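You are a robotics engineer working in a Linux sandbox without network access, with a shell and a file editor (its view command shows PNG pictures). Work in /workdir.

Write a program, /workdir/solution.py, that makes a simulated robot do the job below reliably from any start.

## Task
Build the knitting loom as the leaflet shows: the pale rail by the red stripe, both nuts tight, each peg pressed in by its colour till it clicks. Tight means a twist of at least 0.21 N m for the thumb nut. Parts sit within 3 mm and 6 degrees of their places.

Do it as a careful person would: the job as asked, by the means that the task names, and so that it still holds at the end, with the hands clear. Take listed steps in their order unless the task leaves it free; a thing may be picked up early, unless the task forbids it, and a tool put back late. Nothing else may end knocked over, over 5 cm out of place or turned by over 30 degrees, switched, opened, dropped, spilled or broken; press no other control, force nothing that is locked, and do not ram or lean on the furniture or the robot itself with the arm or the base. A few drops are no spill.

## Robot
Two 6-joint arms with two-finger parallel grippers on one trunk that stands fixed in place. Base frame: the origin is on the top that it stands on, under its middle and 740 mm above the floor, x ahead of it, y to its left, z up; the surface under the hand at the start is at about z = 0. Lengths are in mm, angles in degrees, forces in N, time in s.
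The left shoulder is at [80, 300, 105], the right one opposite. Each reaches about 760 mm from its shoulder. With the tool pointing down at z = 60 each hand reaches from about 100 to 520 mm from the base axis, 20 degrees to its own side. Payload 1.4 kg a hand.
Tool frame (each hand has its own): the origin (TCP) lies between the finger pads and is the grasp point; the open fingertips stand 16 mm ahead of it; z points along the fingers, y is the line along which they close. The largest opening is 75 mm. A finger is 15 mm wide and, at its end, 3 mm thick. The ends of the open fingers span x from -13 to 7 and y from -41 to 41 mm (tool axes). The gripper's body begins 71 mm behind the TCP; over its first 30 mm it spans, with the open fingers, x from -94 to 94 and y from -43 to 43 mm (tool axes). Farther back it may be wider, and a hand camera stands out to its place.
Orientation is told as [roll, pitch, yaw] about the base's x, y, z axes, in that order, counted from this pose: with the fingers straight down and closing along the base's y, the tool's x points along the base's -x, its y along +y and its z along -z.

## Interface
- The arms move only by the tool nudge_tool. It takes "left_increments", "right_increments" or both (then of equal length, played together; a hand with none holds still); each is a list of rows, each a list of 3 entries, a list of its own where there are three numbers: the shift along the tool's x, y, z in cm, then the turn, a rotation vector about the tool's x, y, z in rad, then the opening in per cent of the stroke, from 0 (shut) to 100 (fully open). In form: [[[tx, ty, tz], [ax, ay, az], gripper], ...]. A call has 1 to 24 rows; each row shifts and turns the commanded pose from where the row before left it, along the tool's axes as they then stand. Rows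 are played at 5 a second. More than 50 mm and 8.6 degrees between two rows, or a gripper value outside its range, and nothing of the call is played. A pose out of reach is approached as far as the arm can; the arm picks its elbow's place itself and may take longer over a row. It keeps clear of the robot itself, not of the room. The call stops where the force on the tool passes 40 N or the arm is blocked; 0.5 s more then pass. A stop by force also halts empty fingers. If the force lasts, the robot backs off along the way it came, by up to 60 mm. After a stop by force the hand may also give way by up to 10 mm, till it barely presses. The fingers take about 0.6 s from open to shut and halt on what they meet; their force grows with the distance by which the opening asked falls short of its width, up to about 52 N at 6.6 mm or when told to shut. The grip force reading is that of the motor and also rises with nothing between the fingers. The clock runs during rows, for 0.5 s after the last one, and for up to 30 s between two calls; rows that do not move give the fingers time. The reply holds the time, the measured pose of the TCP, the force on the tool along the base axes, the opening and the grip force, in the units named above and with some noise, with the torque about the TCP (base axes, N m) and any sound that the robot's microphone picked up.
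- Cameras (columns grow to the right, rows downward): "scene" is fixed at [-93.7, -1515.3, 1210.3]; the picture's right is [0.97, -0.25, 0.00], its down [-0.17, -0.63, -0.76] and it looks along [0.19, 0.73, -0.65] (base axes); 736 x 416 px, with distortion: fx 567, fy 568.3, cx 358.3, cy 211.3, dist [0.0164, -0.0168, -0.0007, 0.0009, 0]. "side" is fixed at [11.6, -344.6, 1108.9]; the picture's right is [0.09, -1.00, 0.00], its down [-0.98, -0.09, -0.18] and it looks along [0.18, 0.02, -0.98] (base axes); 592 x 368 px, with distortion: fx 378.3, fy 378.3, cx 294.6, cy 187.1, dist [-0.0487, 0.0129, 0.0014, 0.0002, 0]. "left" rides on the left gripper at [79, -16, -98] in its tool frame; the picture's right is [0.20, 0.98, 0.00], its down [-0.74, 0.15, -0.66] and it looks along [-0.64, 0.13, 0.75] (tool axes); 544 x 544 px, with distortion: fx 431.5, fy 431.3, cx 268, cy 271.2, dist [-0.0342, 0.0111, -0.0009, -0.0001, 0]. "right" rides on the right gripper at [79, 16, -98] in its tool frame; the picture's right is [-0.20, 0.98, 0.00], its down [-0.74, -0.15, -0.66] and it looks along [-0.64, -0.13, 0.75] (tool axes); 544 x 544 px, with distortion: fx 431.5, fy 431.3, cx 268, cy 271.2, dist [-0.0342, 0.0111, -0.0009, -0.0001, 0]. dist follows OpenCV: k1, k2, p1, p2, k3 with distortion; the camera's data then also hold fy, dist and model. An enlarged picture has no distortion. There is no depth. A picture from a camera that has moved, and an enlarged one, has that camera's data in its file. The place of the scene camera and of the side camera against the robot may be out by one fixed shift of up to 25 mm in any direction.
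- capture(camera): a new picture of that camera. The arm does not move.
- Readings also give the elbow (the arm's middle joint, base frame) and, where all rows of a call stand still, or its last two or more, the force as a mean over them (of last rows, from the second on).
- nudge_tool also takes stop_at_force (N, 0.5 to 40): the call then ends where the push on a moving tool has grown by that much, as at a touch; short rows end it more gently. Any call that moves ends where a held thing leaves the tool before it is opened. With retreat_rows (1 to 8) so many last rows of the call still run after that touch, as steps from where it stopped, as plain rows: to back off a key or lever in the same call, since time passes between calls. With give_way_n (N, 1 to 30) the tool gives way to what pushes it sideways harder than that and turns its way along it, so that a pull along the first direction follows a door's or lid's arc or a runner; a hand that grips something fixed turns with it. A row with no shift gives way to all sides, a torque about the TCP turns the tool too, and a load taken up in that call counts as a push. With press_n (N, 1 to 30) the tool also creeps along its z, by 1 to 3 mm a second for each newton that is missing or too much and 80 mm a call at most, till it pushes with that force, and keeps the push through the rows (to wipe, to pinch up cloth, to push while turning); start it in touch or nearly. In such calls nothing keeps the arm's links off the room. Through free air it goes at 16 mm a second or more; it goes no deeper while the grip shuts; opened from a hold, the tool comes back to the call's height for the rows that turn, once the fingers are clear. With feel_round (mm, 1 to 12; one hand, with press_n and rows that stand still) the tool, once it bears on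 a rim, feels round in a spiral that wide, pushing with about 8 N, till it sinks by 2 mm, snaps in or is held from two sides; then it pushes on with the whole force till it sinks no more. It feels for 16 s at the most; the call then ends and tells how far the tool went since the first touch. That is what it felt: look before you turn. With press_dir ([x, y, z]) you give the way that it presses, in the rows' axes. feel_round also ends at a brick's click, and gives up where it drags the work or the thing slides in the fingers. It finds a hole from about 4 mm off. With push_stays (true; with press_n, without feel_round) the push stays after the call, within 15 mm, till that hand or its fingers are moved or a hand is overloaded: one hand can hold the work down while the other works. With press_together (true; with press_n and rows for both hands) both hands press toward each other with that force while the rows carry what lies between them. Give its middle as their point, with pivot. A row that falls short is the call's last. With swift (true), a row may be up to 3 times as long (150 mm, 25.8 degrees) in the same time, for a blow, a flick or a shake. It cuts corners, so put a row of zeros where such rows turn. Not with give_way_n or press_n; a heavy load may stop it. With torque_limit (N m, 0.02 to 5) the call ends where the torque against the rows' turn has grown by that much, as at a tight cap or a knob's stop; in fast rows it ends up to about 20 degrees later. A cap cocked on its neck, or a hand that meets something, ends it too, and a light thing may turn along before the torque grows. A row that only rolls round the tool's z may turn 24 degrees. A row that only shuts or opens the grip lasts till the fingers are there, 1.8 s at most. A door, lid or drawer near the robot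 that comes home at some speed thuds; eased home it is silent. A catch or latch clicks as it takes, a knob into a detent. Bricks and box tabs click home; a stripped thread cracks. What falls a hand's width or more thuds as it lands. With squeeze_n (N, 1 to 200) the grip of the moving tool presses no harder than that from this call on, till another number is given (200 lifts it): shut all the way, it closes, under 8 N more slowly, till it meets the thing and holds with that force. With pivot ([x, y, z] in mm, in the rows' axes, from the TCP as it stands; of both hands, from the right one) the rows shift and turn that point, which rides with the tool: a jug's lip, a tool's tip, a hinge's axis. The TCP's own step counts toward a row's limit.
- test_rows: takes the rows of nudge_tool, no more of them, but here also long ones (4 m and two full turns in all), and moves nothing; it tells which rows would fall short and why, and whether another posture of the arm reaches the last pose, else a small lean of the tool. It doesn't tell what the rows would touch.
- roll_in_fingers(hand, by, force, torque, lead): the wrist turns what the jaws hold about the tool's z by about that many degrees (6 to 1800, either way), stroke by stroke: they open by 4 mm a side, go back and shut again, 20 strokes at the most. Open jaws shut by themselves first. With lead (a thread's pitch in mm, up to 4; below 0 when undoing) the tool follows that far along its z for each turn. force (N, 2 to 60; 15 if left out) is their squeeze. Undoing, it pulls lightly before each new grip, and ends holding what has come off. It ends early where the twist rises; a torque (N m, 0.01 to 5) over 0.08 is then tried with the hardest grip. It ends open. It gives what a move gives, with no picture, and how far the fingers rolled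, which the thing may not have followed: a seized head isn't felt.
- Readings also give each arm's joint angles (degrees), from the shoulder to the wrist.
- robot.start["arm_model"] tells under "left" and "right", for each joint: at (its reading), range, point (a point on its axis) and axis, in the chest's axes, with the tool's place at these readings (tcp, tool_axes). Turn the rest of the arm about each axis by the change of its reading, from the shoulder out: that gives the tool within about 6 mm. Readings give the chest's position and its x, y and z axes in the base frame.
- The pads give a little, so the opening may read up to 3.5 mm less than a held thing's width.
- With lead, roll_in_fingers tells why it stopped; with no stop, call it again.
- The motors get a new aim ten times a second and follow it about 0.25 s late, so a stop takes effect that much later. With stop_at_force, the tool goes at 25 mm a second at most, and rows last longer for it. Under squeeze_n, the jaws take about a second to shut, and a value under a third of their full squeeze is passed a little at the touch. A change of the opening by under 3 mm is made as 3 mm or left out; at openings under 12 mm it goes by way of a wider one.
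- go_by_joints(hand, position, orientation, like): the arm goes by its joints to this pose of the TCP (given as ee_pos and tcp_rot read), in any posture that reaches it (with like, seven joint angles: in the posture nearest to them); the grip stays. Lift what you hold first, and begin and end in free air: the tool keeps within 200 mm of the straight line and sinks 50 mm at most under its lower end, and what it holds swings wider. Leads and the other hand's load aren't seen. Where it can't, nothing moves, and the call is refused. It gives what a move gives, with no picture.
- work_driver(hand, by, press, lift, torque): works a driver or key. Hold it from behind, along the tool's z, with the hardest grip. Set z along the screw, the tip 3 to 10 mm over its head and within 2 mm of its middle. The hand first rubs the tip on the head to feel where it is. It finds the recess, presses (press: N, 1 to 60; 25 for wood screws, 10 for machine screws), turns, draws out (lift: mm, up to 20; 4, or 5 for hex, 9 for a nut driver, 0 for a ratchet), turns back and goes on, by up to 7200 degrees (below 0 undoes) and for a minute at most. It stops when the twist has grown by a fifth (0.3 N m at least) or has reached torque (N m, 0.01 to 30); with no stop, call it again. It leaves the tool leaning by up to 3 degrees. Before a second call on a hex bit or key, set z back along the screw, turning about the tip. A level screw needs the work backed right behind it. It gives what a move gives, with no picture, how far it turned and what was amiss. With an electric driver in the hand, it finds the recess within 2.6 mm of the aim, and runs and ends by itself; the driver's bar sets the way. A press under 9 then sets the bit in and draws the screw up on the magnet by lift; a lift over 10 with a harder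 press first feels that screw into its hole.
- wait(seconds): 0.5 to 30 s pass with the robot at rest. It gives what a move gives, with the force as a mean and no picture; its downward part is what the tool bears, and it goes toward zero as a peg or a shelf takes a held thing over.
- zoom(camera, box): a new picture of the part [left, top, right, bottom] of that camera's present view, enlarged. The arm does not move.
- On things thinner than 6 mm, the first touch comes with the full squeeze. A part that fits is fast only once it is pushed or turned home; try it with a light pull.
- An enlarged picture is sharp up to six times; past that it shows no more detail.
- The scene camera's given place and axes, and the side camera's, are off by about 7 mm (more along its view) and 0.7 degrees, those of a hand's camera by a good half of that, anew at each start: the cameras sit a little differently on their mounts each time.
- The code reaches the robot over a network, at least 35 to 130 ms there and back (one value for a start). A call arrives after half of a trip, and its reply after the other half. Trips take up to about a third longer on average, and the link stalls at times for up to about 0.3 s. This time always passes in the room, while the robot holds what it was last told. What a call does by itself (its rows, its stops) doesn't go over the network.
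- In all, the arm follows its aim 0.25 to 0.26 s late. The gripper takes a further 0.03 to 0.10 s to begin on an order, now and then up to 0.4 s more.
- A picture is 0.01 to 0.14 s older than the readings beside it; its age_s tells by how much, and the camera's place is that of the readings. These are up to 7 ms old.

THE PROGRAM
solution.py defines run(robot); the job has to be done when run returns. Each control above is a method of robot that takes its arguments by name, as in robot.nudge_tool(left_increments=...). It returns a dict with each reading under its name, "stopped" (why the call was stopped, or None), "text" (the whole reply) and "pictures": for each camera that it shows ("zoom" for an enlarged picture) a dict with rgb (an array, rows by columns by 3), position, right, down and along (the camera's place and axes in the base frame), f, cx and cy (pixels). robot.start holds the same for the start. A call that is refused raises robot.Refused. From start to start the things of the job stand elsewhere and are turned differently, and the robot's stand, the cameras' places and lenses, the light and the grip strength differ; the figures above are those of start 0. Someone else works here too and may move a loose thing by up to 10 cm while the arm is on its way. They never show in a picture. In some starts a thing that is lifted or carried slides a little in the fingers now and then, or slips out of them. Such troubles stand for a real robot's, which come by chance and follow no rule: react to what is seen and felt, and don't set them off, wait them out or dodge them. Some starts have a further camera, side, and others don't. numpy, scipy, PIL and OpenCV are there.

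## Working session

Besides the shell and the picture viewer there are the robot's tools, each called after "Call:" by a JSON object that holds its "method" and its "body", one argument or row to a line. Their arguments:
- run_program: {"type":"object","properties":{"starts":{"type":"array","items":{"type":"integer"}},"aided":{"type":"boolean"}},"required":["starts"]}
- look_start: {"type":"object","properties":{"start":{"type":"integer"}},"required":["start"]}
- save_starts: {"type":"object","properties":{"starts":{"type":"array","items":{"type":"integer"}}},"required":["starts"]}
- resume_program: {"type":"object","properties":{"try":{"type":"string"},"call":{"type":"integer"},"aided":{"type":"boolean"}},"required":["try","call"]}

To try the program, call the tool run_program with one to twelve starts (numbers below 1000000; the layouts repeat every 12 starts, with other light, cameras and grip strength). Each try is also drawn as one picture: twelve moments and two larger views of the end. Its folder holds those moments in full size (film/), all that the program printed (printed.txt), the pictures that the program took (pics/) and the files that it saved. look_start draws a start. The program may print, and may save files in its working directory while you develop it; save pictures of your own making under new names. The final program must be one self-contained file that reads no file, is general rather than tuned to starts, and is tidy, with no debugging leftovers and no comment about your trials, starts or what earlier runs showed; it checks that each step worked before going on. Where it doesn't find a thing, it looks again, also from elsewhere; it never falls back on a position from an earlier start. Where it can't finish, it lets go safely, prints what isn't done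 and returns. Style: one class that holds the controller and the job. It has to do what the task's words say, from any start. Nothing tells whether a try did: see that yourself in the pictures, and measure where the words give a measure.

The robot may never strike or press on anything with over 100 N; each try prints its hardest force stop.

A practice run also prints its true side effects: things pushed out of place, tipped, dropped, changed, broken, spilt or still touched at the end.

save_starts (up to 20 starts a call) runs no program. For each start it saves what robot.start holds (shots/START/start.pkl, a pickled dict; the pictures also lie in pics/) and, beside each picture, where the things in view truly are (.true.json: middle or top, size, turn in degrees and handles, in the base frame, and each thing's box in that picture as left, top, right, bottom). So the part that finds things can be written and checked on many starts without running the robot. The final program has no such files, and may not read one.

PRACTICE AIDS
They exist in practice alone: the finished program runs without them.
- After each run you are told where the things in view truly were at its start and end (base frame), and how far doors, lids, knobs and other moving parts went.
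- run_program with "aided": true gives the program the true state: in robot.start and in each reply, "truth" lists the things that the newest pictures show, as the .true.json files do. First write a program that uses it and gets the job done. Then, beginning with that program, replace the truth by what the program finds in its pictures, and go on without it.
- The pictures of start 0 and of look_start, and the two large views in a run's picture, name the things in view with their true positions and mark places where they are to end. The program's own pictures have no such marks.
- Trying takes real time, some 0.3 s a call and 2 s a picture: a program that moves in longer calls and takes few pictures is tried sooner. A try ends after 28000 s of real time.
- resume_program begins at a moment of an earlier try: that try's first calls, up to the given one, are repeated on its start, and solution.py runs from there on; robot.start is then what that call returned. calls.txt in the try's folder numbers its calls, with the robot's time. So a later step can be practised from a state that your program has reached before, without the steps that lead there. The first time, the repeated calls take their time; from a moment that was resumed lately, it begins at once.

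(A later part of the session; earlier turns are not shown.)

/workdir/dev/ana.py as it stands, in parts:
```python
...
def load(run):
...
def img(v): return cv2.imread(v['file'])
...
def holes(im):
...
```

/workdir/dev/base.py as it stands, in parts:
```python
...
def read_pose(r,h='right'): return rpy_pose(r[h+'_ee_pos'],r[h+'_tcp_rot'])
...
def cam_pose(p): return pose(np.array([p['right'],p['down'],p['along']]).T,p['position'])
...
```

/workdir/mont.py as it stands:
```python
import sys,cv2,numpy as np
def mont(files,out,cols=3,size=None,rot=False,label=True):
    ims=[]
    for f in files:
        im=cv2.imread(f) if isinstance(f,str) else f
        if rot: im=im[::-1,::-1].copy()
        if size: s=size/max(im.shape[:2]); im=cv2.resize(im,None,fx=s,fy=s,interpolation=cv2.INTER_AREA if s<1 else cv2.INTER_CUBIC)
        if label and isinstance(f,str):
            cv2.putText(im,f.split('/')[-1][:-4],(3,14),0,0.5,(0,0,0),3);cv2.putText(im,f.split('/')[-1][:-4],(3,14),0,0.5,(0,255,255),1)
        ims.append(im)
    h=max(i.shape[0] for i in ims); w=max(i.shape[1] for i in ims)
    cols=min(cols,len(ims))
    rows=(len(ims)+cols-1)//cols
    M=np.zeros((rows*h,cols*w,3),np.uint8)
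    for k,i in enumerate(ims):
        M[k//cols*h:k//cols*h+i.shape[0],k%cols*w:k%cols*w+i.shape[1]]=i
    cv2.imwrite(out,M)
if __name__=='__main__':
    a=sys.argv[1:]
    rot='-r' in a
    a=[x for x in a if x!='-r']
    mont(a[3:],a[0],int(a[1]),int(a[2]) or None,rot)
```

View /workdir/v/a.png

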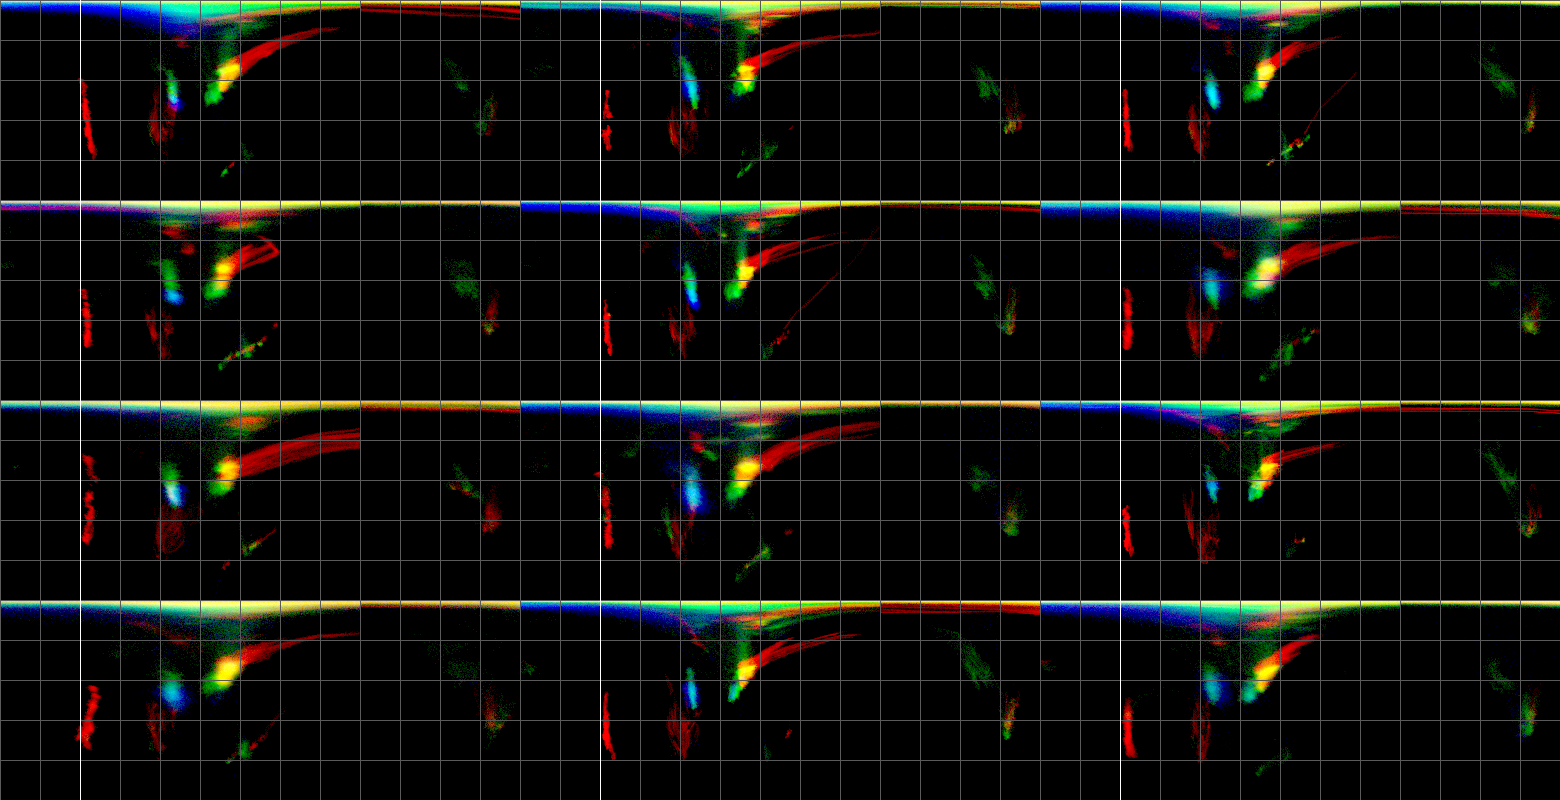

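```bash
mkdir -p /workdir/src; cd /workdir/src; cat > a_geo.py <<'E'
"""Builds the knitting loom with the right arm, guided by that hand's camera.

Lengths are in mm, joint angles in degrees and poses are 4 x 4 matrices. The world frame has the
table top at z = 0 and keeps the arm's foot where the arm model puts it.
"""
from itertools import combinations, permutations, product
from types import SimpleNamespace as Record

import cv2
import numpy as np
from scipy.spatial import ConvexHull
from scipy.spatial.transform import Rotation

norm = np.linalg.norm
EX, EY, EZ = np.eye(3)
DOWN = np.diag([-1.0, 1.0, -1.0])


# ---------------------------------------------------------------- poses

def turn(vector):
    """The rotation matrix of a rotation vector in radians."""
    return cv2.Rodrigues(np.asarray(vector, float))[0]


def turn_about(axis, degrees):
    return turn(np.radians(degrees) * axis)


def turn_vector(matrix):
    return Rotation.from_matrix(matrix).as_rotvec()


def pose(rotation=np.eye(3), at=(0, 0, 0)):
    result = np.eye(4)
    result[:3, :3], result[:3, 3] = rotation, at
    return result


def inverse(frame):
    return pose(frame[:3, :3].T, -frame[:3, :3].T @ frame[:3, 3])


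def place(frame, points):
    return np.asarray(points, float) @ frame[:3, :3].T + frame[:3, 3]


def shifted(frame, by):
    return pose(frame[:3, :3], frame[:3, 3] + by)


def twisted(frame, twist):
    """The frame shifted by twist[:3] and turned about its own origin by twist[3:]."""
    return pose(turn(twist[3:]) @ frame[:3, :3], frame[:3, 3] + twist[:3])


def twist_between(start, end):
    return np.r_[end[:3, 3] - start[:3, 3], turn_vector(end[:3, :3] @ start[:3, :3].T)]


def level(at, heading):
    """An upright frame with its x axis at this heading in degrees."""
    return pose(turn_about(EZ, heading), at)


def heading_of(vector):
    return np.degrees(np.arctan2(vector[1], vector[0]))


def wrapped(angle, period=360):
    return (angle + period / 2) % period - period / 2


def unit(vector):
    return vector / norm(vector, axis=-1, keepdims=True)


def spread(across, up, tilt, spin):
    """How unsure a pose is: each column is a twist of one standard deviation."""
    return np.diag([across, across, up, *np.radians([tilt, tilt, spin])])


# ---------------------------------------------------------------- the kit and the hand

PLATE_TOP, BLOCK_TOP, PIN_TOP, STUD_TOP = 8, 34, 64, 82
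PIN_X, PIN_Y = 130, 28
PEG_LENGTH, PEG_SPIGOT, PEG_HEAD = 56, 12, 51
PEG_PLACES = (-80, -40, 0, 40, 80)
PEGS, RAILS = ("orange", "teal"), ("pale", "dark")
HEIGHT = {"pale": 22, "dark": 22, "bar": 14, "nut": 15, "holder": 18}
HOLES = {"pale": [(x, 0) for x in (-PIN_X, *PEG_PLACES, PIN_X)],
         "dark": [(x, 0) for x in (-PIN_X, *PEG_PLACES, PIN_X)],
         "bar": [(-PIN_Y, 0), (0, 0), (PIN_Y, 0)],
         "nut": [(0, 0)],
         "holder": list(product((-84, -42, 0, 42, 84), (-22.5, 22.5)))}
COUNT = {"stand": 1, "holder": 1, "pale": 1, "dark": 1, "bar": 2, "nut": 2, "orange": 5, "teal": 5}


def solid(points, stuff, traced=True):
    """A convex piece of a thing; the outline of a traced one is looked for in pictures."""
    points = np.array(list(points), float)
    middle = (points.min(0) + points.max(0)) / 2
    planes = np.unique(ConvexHull(points).equations.round(6), axis=0)
    return Record(points=points, planes=planes, stuff=stuff, traced=traced, middle=middle,
                  radius=norm(points - middle, axis=1).max())


def box(xs, ys, zs, stuff, traced=True, rounding=0.0):
    corners = np.array(list(product(xs, ys, zs)), float)
    if rounding:
        corners -= rounding * np.sign(corners - corners.mean(0))
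        ball = unit(np.array([d for d in product((-2.0, -1, 0, 1, 2), repeat=3) if any(d)]))
        corners = (corners[:, None] + rounding * ball).reshape(-1, 3)
        corners = corners[ConvexHull(corners).vertices]
    return solid(corners, stuff, traced)


def lathe(profile, stuff, x=0.0, y=0.0, sides=32):
    """A turned piece round an upright axis, from pairs of height and radius."""
    angles = np.linspace(0, 2 * np.pi, sides, endpoint=False)
    return solid([(x + r * np.cos(a), y + r * np.sin(a), z) for z, r in profile for a in angles], stuff)


def drilled(kind, length, width, stuff, bore):
    """A slab with holes. Of a grey or white one, only the top stands out against the table."""
    xs, ys, top = (-length / 2, length / 2), (-width / 2, width / 2), HEIGHT[kind]
    pieces = [box(xs, ys, (0, top), stuff)] if kind in RAILS else [
        box(xs, ys, (0, top - 0.1), "flank", traced=False), box(xs, ys, (top - 0.1, top), stuff)]
    return pieces + [lathe([(top, bore), (top + 0.02, bore)], "hole", x, y) for x, y in HOLES[kind]]


def stand_shape():
    pieces = [box((-160, 160), (-60, 60), (0, PLATE_TOP), "black", rounding=2),
              box((-100, 100), (-56, -44), (PLATE_TOP, PLATE_TOP + 0.1), "red")]
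    for x in (-PIN_X, PIN_X):
        pieces.append(box((x - 20, x + 20), (-48, 48), (PLATE_TOP, BLOCK_TOP), "pale", rounding=2))
        for y, top in ((-PIN_Y, PIN_TOP), (0, STUD_TOP), (PIN_Y, PIN_TOP)):
            pieces.append(lathe([(BLOCK_TOP, 4), (top - 2.5, 4), (top, 2.8)], "steel", x, y))
    return pieces


def peg_shape(colour):
    return [lathe([(0, 2.6), (2.5, 4), (PEG_SPIGOT, 4)], colour), lathe([(PEG_SPIGOT, 6), (46, 6)], colour),
            lathe([(46, 6), (49, 8), (53, 8), (PEG_LENGTH, 5)], colour)]


def hand_shape(opening):
    """The fingers and their slides in the tool frame."""
    tip = [(7, 16, 0, 1.7), (-5, 16, 0, 1.7), (7, -14, 0, 7.5), (-30, -14, 0, 7.5)]
    root = tip[2:] + [(7, -54, 2, 23), (7, -66, 2, 23), (-90, -52, 2, 23), (-90, -66, 2, 23)]
    pieces = [solid([(x, side * (opening / 2 + y), z) for x, z, *ys in outline for y in ys], "finger", outline is tip)
              for side in (-1, 1) for outline in (tip, root)]
    half = max(43, opening / 2 + 23)
    return pieces + [box((-94, 8), (-half, half), (-88, -61), "finger", traced=False)]


SHAPES = {"stand": stand_shape(),
          "holder": drilled("holder", 210, 90, "white", 4.7),
          "pale": drilled("pale", 300, 26, "pale", 4.5),
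          "dark": drilled("dark", 300, 26, "dark", 4.5),
          "bar": drilled("bar", 88, 26, "steel", 4.8),
          "nut": [lathe([(0, 14.9), (15, 14.9)], "brass"), lathe([(15, 4.4), (15.02, 4.4)], "hole")],
          "orange": peg_shape("orange"),
          "teal": peg_shape("teal")}


def thing(kind, frame, shape=None):
    return Record(kind=kind, pose=frame, shape=shape or SHAPES[kind], seat=None)


def lying_peg(middle, heading, floor=0.0):
    """The pose of a peg that rests on its head and shoulder, with the head toward this heading."""
    rotation = turn_about(EZ, heading) @ turn_about(EY, 87)
    return pose(rotation, np.r_[middle[:2], floor + 6.85] - rotation[:, 2] * PEG_LENGTH / 2)


def middle_of(item):
    return place(item.pose, EZ * (PEG_LENGTH if item.kind in PEGS else HEIGHT.get(item.kind, 0)) / 2)


def first_hits(eye, rays, things):
    """For each ray: the depth and the stuff of the first piece that it meets, and that thing's number."""
    depth, owner = np.full(len(rays), np.inf), np.full(len(rays), -1)
    stuff = np.full(len(rays), "table", object)
    for number, item in enumerate(things):
        start, ways = place(inverse(item.pose), eye), rays @ item.pose[:3, :3]
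        directions = unit(ways)
        for piece in item.shape:
            offset = piece.middle - start
            near = np.flatnonzero(offset @ offset - (directions @ offset) ** 2 < piece.radius ** 2)
            if not len(near):
                continue
            rate = ways[near] @ piece.planes[:, :3].T + 1e-12
            reach = -(piece.planes[:, :3] @ start + piece.planes[:, 3]) / rate
            enter = np.where(rate < 0, reach, 0).max(1)
            hit = (enter < np.where(rate > 0, reach, np.inf).min(1)) & (enter < depth[near])
            depth[near[hit]], stuff[near[hit]], owner[near[hit]] = enter[hit], piece.stuff, number
    return depth, stuff, owner


E
cat > b_vis.py <<'E'
# ---------------------------------------------------------------- pictures

COLOURS = {"red": ((-12, 10), (0.22, 2), (0.2, 2)),
           "orange": ((10, 31), (0.36, 2), (0.27, 2)),
           "dark": ((12, 30), (0.2, 0.66), (0.02, 0.28)),
           "pale": ((29, 85), (0.15, 0.6), (0.08, 2)),
           "brass": ((31, 62), (0.52, 2), (0.1, 2)),
           "teal": ((135, 195), (0.22, 2), (0.05, 2))}


def grey_of(rgb):
    """The colour cast of a picture, from its pixels of bare table."""
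    pixels = cv2.blur(rgb[:200], (3, 3)).reshape(-1, 3)[::7].astype(float)
    top = pixels.max(1)
    pixels = pixels[(np.ptp(pixels, axis=1) < 0.27 * top) & (top > 60) & (top < 235)]
    return np.median(pixels / pixels.mean(1, keepdims=True), axis=0) if len(pixels) > 100 else np.ones(3)


def developed(picture, grey):
    """A picture without lens distortion and colour cast."""
    f, centre, rgb = picture["f"], np.array([picture["cx"], picture["cy"]]), picture["rgb"]
    ideal = np.array([[f, 0, centre[0]], [0, f, centre[1]], [0, 0, 1]])
    lens = ideal.copy()
    lens[1, 1] = picture.get("fy", f)
    maps = cv2.initUndistortRectifyMap(lens, np.array(picture.get("dist", np.zeros(5)), float), None, ideal,
                                       rgb.shape[1::-1], cv2.CV_32FC1)
    smooth = cv2.GaussianBlur((rgb / (255 * grey)).astype(np.float32), (0, 0), 0.6)
    return Record(rgb=cv2.remap(smooth, *maps, cv2.INTER_CUBIC, borderMode=cv2.BORDER_REPLICATE), f=f, centre=centre)


def likeness(colours, stuff):
    """How much each colour of a two-dimensional array looks like this stuff, from 0 to 1."""
    hue, saturation, value = cv2.split(cv2.cvtColor(np.maximum(colours, 1e-3), cv2.COLOR_RGB2HSV))
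    result = 1.0
    for measure, (low, high), soft in zip((wrapped(hue - 90) + 90, saturation, saturation * value),
                                          COLOURS[stuff], (6, 0.1, 0.06)):
        result = np.minimum(result, np.clip(0.5 + np.minimum(measure - low, high - measure) / soft, 0, 1))
    return result


def project(view, points):
    local = place(inverse(view.camera), points)
    return view.centre + view.f * local[..., :2] / np.maximum(local[..., 2:], 1)


def rays_through(view, pixels):
    return np.c_[(pixels - view.centre) / view.f, np.ones(len(pixels))] @ view.camera[:3, :3].T


def at_height(view, pixels, height):
    """Where the rays through these pixels meet a level plane."""
    eye, rays = view.camera[:3, 3], rays_through(view, pixels)
    return eye + rays * ((height - eye[2]) / np.minimum(rays[:, 2:], -1e-3))


def in_picture(view, pixels, margin=4):
    return ((pixels > margin) & (pixels < np.array(view.rgb.shape[1::-1]) - 1 - margin)).all(-1)


def colours_at(view, pixels):
    return cv2.remap(view.rgb, pixels.astype(np.float32), None, cv2.INTER_LINEAR, borderMode=cv2.BORDER_REPLICATE)


def rim_of(view, corners, spacing):
    """Evenly spaced points on the outline of a convex piece, and their outward normals in the picture."""
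    pixels = project(view, corners)
    ring = cv2.convexHull(pixels.astype(np.float32), returnPoints=False)[:, 0]
    ring = np.r_[ring, ring[0]]
    sides = np.diff(pixels[ring], axis=0)
    run = np.r_[0, np.cumsum(norm(sides, axis=1) + 1e-9)]
    count = int(np.clip(run[-1] / spacing, 10, 600))
    steps = np.interp((np.arange(count) + 0.5) / count * run[-1], run, np.arange(len(run)))
    side, part = steps.astype(int), steps[:, None] % 1
    return corners[ring[side]] * (1 - part) + corners[ring[side + 1]] * part, unit(sides[side][:, ::-1] * (1, -1))


def outline(view, item, others):
    """The points of a thing's outline that should show in a view, with their normals and stuff."""
    points, normals, stuff = [np.zeros((0, 3))], [np.zeros((0, 2))], []
    for piece in item.shape:
        corners = place(item.pose, piece.points)
        ahead = place(inverse(view.camera), corners)[:, 2]
        if piece.traced and ahead.min() < 30 < ahead.max() and len(corners) == 8:
            cuts = [corners[a] + (corners[b] - corners[a]) * (30 - ahead[a]) / (ahead[b] - ahead[a])
                    for a, b in product(np.flatnonzero(ahead < 30), np.flatnonzero(ahead > 30))]
            corners = np.vstack([corners[ahead > 30], cuts])
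        elif not piece.traced or ahead.min() < 5:
            continue
        rim, outward = rim_of(view, corners, 2.5 if piece.radius < 40 else 6)
        points.append(rim)
        normals.append(outward)
        stuff += [piece.stuff] * len(rim)
    points, normals, stuff = np.vstack(points), np.vstack(normals), np.array(stuff, object)
    keep = in_picture(view, project(view, points))
    points, normals, stuff = points[keep], normals[keep], stuff[keep]
    pixels, depth = project(view, points), place(inverse(view.camera), points)[:, 2]
    rays = rays_through(view, np.vstack([pixels - 1.2 * normals, pixels + 2.5 * normals]))
    far, met, owner = (np.split(a, 2) for a in first_hits(view.camera[:3, 3], rays, [item, *others]))
    keep = ((owner[0] == 0) & (met[0] == stuff) & (met[1] != stuff) & (far[0] > depth - 8)
            & (far[1] > depth - np.where(owner[1] == 0, 6, 3)))
    return points[keep], normals[keep], stuff[keep]


def edge_strength(view, pixels, normals, stuff, reach):
    """Along each normal, in half pixels: the colour change, and how much it looks like this stuff's edge."""
    offsets = np.arange(-reach - 2.5, reach + 2.6, 0.5)
    colours = colours_at(view, pixels[:, None] + offsets[:, None] * normals[:, None])
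    tones = np.sqrt(np.maximum(colours, 0))
    change = norm(tones[:, 6:-4] - tones[:, 4:-6], axis=2)
    brighter = (tones[:, 8:-2] - tones[:, 2:-8]).mean(2)
    gate = np.ones_like(change)
    for name in set(stuff):
        rows = stuff == name
        if name in COLOURS:
            like = likeness(colours[rows], name)
            inside = like[:, 1:-9]
            if name in ("brass", "pale"):
                inside = np.maximum(inside, (colours[rows, 1:-9, 1] > 0.85) & (brighter[rows] < 0))
            gate[rows] = inside * (1 - 0.9 * like[:, 10:])
        elif name != "steel":
            gate[rows] = (brighter[rows] < 0) == (name == "white")
    return offsets[5:-5], change, gate * change ** 2 / (change ** 2 + 0.035 ** 2)


def edge_rates(view, points, normals, origin):
    """How far each outline point moves along its normal, in pixels, for a twist about origin."""
    local = place(inverse(view.camera), points)
    rate = np.c_[normals, -(normals * local[:, :2]).sum(1) / local[:, 2]] * view.f / local[:, 2:]
    rate = rate @ view.camera[:3, :3].T
    return np.c_[rate, np.cross(points - origin, rate)]


def search_pose(view, item, others, doubt):
    """Tries many poses at once and gives the best step, in standard deviations of the doubt."""
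    points, normals, stuff = outline(view, item, others)
    if len(points) < 12:
        return np.zeros(6)
    rates = edge_rates(view, points, normals, item.pose[:3, 3]) @ doubt
    reach = int(np.clip(3 * norm(rates, axis=1).max(), 4, 60))
    strength = edge_strength(view, project(view, points), normals, stuff, reach)[2]
    dice, rows = np.random.default_rng(0), np.arange(len(points))
    steps = np.vstack([np.zeros(6), 1.2 * dice.normal(size=(500, 6))])
    for blur in np.geomspace(max(reach / 3, 2), 1.5, 5):
        wide = cv2.GaussianBlur(cv2.dilate(strength, np.ones((1, int(blur) | 1))), (0, 1), blur)
        columns = np.clip(np.rint(2 * (steps @ rates.T + reach)).astype(int), 0, 4 * reach)
        score = wide[rows, columns].mean(1) - 0.002 * (steps ** 2).sum(1)
        best = steps[np.argsort(-score)[:25]]
        steps = np.vstack([best, best[dice.integers(8, size=300)]
                           + dice.normal(size=(300, 25)) @ (best - best.mean(0)) / 7])
    return steps[0]


def fit(view, item, others, doubt):
    """Moves a thing's outline onto the edges in a view.

    Gives the pose, what the edges tell of it (an information matrix), how many outline points
    should show and the share of them that lie on an edge.
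    """
    trial = thing(item.kind, item.pose, item.shape)
    step = search_pose(view, trial, others, doubt)
    for reach, tolerance in ((5, 1.5), (3, 0.8), (3, 0.5)):
        trial.pose = twisted(item.pose, doubt @ step)
        points, normals, stuff = outline(view, trial, others)
        if len(points) < 12:
            return Record(pose=item.pose, information=np.zeros((6, 6)), count=0, share=0.0)
        offsets, change, strength = edge_strength(view, project(view, points), normals, stuff, reach)
        peaks = (change >= np.roll(change, 1, 1)) & (change >= np.roll(change, -1, 1))
        rows, peak = np.arange(len(points)), (strength * peaks * change ** 0.3 / (1 + (offsets / reach) ** 2)).argmax(1)
        mass = np.maximum(change - 0.6 * change[rows, peak, None], 0) * (abs(offsets - offsets[peak, None]) < 1.6) + 1e-9
        gaps, found = mass @ offsets / mass.sum(1), (strength * peaks)[rows, peak] > 0.25
        rates = edge_rates(view, points, normals, trial.pose[:3, 3])
        scaled, before = rates @ doubt, step
        for _ in range(4):
            misses = gaps - scaled @ (step - before)
            weights = found / (1 + (misses / tolerance) ** 2) ** 2 / 0.6 ** 2
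            step = step + np.linalg.solve(scaled.T * weights @ scaled + np.eye(6), scaled.T @ (weights * misses) - step)
    good = found & (abs(misses) < 1.2)
    return Record(pose=twisted(item.pose, doubt @ step), information=rates.T * weights @ rates,
                  count=len(points), share=good.mean(), points=points, good=good, stuff=stuff, misses=misses, normals=normals)


def holes_in(view):
    """The rims of dark oval spots, as arrays of pixels."""
    red, rims = cv2.GaussianBlur(view.rgb[..., 0], (0, 0), 0.7), []
    for size, darkness in product((17, 41), (0.8, 0.62)):
        dark = red < darkness * cv2.morphologyEx(red, cv2.MORPH_CLOSE, np.ones((size, size)))
        for contour in cv2.findContours(dark.astype(np.uint8), cv2.RETR_LIST, cv2.CHAIN_APPROX_NONE)[0]:
            if not 12 <= len(contour) <= 150 or cv2.contourArea(contour, True) > 0:
                continue
            middle, axes, angle = cv2.fitEllipse(contour)
            oval = abs(cv2.contourArea(contour) / (np.pi / 4 * axes[0] * axes[1] + 1e-6) - 1) < 0.08
            if oval and axes[0] > 2.5 and all(norm(rim.mean(0) - middle) > 5 for rim in rims):
                around = np.linspace(0, 2 * np.pi, 16, endpoint=False)
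                rim = np.c_[np.cos(around), np.sin(around)] * (np.array(axes) + 1) / 2
                rims.append(middle + rim @ turn_about(EZ, angle)[:2, :2].T)
    return rims


def patches_of(view, stuff, height, least):
    """Patches of this stuff with at least that area in square mm, as points on a level plane."""
    mask = cv2.morphologyEx((likeness(view.rgb, stuff) > 0.5).astype(np.uint8), cv2.MORPH_OPEN, np.ones((3, 3)))
    count, labels, stats, _ = cv2.connectedComponentsWithStats(mask)
    for label in range(1, count):
        if stats[label, cv2.CC_STAT_AREA] >= 60:
            points = at_height(view, np.argwhere(labels == label)[:, ::-1], height)
            distance = norm(points.mean(0) - view.camera[:3, 3])
            if distance < 600 and len(points) * (distance / view.f) ** 2 > least:
                yield points[::1 + len(points) // 1500]


def stand_guesses(view):
    """Poses of the stand that agree with a red stripe in the view."""
    for points in patches_of(view, "red", PLATE_TOP, 600):
        middle = points.mean(0)
        along = np.linalg.svd(points - middle, full_matrices=False)[2][0]
        run = (points - middle) @ along
        for way, slide in product((along, -along), (run.max() - 100, run.min() + 100)):
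            yield level(middle + slide * along + 50 * np.cross(EZ, way) - PLATE_TOP * EZ, heading_of(way))


def peg_guesses(view, colour, floor):
    """Poses of lying pegs that agree with the patches of their colour."""
    for points in patches_of(view, colour, floor + 7, 120):
        for _ in range(3):
            if len(points) < 40:
                break
            lanes = []
            for heading in range(0, 180, 6):
                across = points @ turn_about(EZ, heading)[:, 1]
                lanes += [(abs(across - offset) < 6.5, heading) for offset in np.arange(across.min(), across.max(), 2)]
            inside = max(lanes, key=lambda lane: lane[0].sum())[0]
            middle = points[inside].mean(0)
            along, across = np.linalg.svd(points[inside] - middle, full_matrices=False)[2][:2]
            run = (points[inside] - middle) @ along
            ends = (run.max() - 30, run.min() + 30)
            for way, slide in product((along, -along), ends if abs(ends[0] - ends[1]) > 8 else [np.mean(ends)]):
                yield lying_peg(middle + slide * along, heading_of(way), floor)
            points = points[abs((points - middle) @ across) > 11]


def drilled_guesses(view, kind, floor):
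    """Poses of a rail, bar, nut or the holder that put its holes on holes in the view."""
    spots = []
    for rim in view.holes:
        points = at_height(view, rim, floor + HEIGHT[kind])
        radii = norm(points - points.mean(0), axis=1)
        around = colours_at(view, (rim.mean(0) + 1.7 * (rim - rim.mean(0)))[None])
        wood = {name: likeness(around, name).mean() for name in RAILS}
        suits = wood[kind] > 0.3 if kind in RAILS else kind == "nut" or max(wood.values()) < 0.8
        if suits and 3 < radii.min() and radii.max() < 7 and norm(points[0] - view.camera[:3, 3]) < 560:
            spots.append(points.mean(0) - HEIGHT[kind] * EZ)
    if kind == "nut":
        return [level(spot, 0) for spot in spots]
    model, guesses = np.array([(x, y, 0.0) for x, y in HOLES[kind]]), []
    for (a, b), (c, d) in product(combinations(spots, 2), permutations(model, 2)):
        if norm(d - c) < 100 and abs(norm(b - a) / norm(d - c) - 1) < 0.06:
            guess = level((a + b) / 2, heading_of(b - a) - heading_of(d - c)) @ pose(at=-(c + d) / 2)
            gaps = norm(place(guess, model)[:, None] - np.array(spots), axis=2).min(1)
            guesses.append((np.maximum(1 - (gaps / 6) ** 2, 0).sum(), guess))
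    kept = []
    for votes, guess in sorted(guesses, key=lambda entry: -entry[0]):
        rivals = [(more, norm(other[:3, 3] - guess[:3, 3])) for more, other in kept]
        if not any(gap < 10 or (gap < SHAPES[kind][0].radius and more > votes + 0.8) for more, gap in rivals):
            kept.append((votes, guess))
    return [guess for _, guess in kept[:12]]


def detect(view, kind, others, doubt, floor=0.0):
    """The fits of all things of this kind that show clearly in a view and rest on this floor."""
    if kind == "stand":
        guesses = stand_guesses(view)
    elif kind in PEGS:
        guesses = peg_guesses(view, kind, floor)
    else:
        guesses = drilled_guesses(view, kind, floor)
    fits = [fit(view, thing(kind, guess), others, doubt) for guess in guesses]
    fits = sorted((f for f in fits if f.count >= 40 and f.share > 0.65), key=lambda f: f.count * (0.6 - f.share))
    room, found = 12 if kind in PEGS else SHAPES[kind][0].radius, []
    while fits:
        best = fits.pop(0)
        gaps = [norm(middle_of(thing(kind, f.pose)) - middle_of(thing(kind, best.pose))) for f in fits]
        if not any(12 < gap < room and f.count * (f.share - 0.6) > 0.93 * best.count * (best.share - 0.6)
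                   for f, gap in zip(fits, gaps)):
            found.append(best)
        fits = [f for f, gap in zip(fits, gaps) if gap > room]
    return found


E
cd ../dev; cat > t1.py <<'E'
import ana,sys,time
exec(open('../src/a_geo.py').read()+open('../src/b_vis.py').read())
def mkview(v,grey=None):
    p=dict(v);p['rgb']=ana.img(v)[...,::-1].copy()
    w=developed(p,grey_of(p['rgb']) if grey is None else grey);w.camera=ana.cam_pose(v);w.camera[:3,:3]=Rotation.from_matrix(w.camera[:3,:3]).as_matrix();w.holes=holes_in(w)
    w.hand=thing('hand',ana.read_pose(v['r']),hand_shape(v['r']['right_width']));return w
def draw(w,fits):
    im=np.clip(w.rgb[...,::-1]*255,0,255).astype(np.uint8).copy()
    for f in fits:
        if f.count:
            for u,g in zip(project(w,f.points),f.good): cv2.circle(im,(int(u[0]*8),int(u[1]*8)),9,(0,255,0) if g else (255,0,255),-1,cv2.LINE_AA,3)
    return im
if __name__=='__main__':
    ims=[]
    for s,i in [(0,0),(0,3),(1,9),(6,9),(10,15),(11,3),(7,8),(5,1),(8,17)]:
        log,V=ana.load(f'009_start{s}');w=mkview(V[i]);t=time.time()
        h=fit(w,w.hand,[],spread(3,3,.4,.4));w.hand.pose=h.pose;F=[h];o=[('hand',h.count,round(h.share,2))]
        for k in COUNT:
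            for f in detect(w,k,[w.hand],spread(4,5,3,3)): F.append(f);o.append((k,f.count,round(f.share,2)))
        print(s,i,round(time.time()-t,1),' '.join(f'{a}:{b}:{c}' for a,b,c in o));ims.append(draw(w,F))
    ana.mont(ims,'../v/a.png',3)
E
python3 t1.py
```

```text
0 0 0.7 hand:183:0.83 stand:620:0.9 pale:138:0.96 dark:126:0.72 orange:67:0.93
0 3 0.1 hand:186:0.68 nut:60:0.77
1 9 1.0 hand:202:0.83 holder:109:0.81 pale:138:0.99 dark:170:0.96 orange:87:0.98 orange:76:0.93 teal:63:0.94 teal:57:0.91 teal:50:0.92
6 9 1.0 hand:195:0.88 holder:146:0.81 pale:113:0.92 dark:163:0.92 orange:73:0.99 orange:44:0.86 teal:64:0.69
10 15 0.8 hand:181:0.86 holder:274:0.83 orange:68:0.97 orange:53:0.98 teal:52:0.9
11 3 0.5 hand:205:0.87 nut:57:0.77
7 8 0.8 hand:182:0.86 pale:238:0.93 dark:198:0.92
5 1 0.7 hand:200:0.78 stand:381:0.77 pale:96:0.88 bar:63:0.81
8 17 0.9 hand:198:0.86 holder:250:0.76 orange:62:0.92 orange:43:0.77
```

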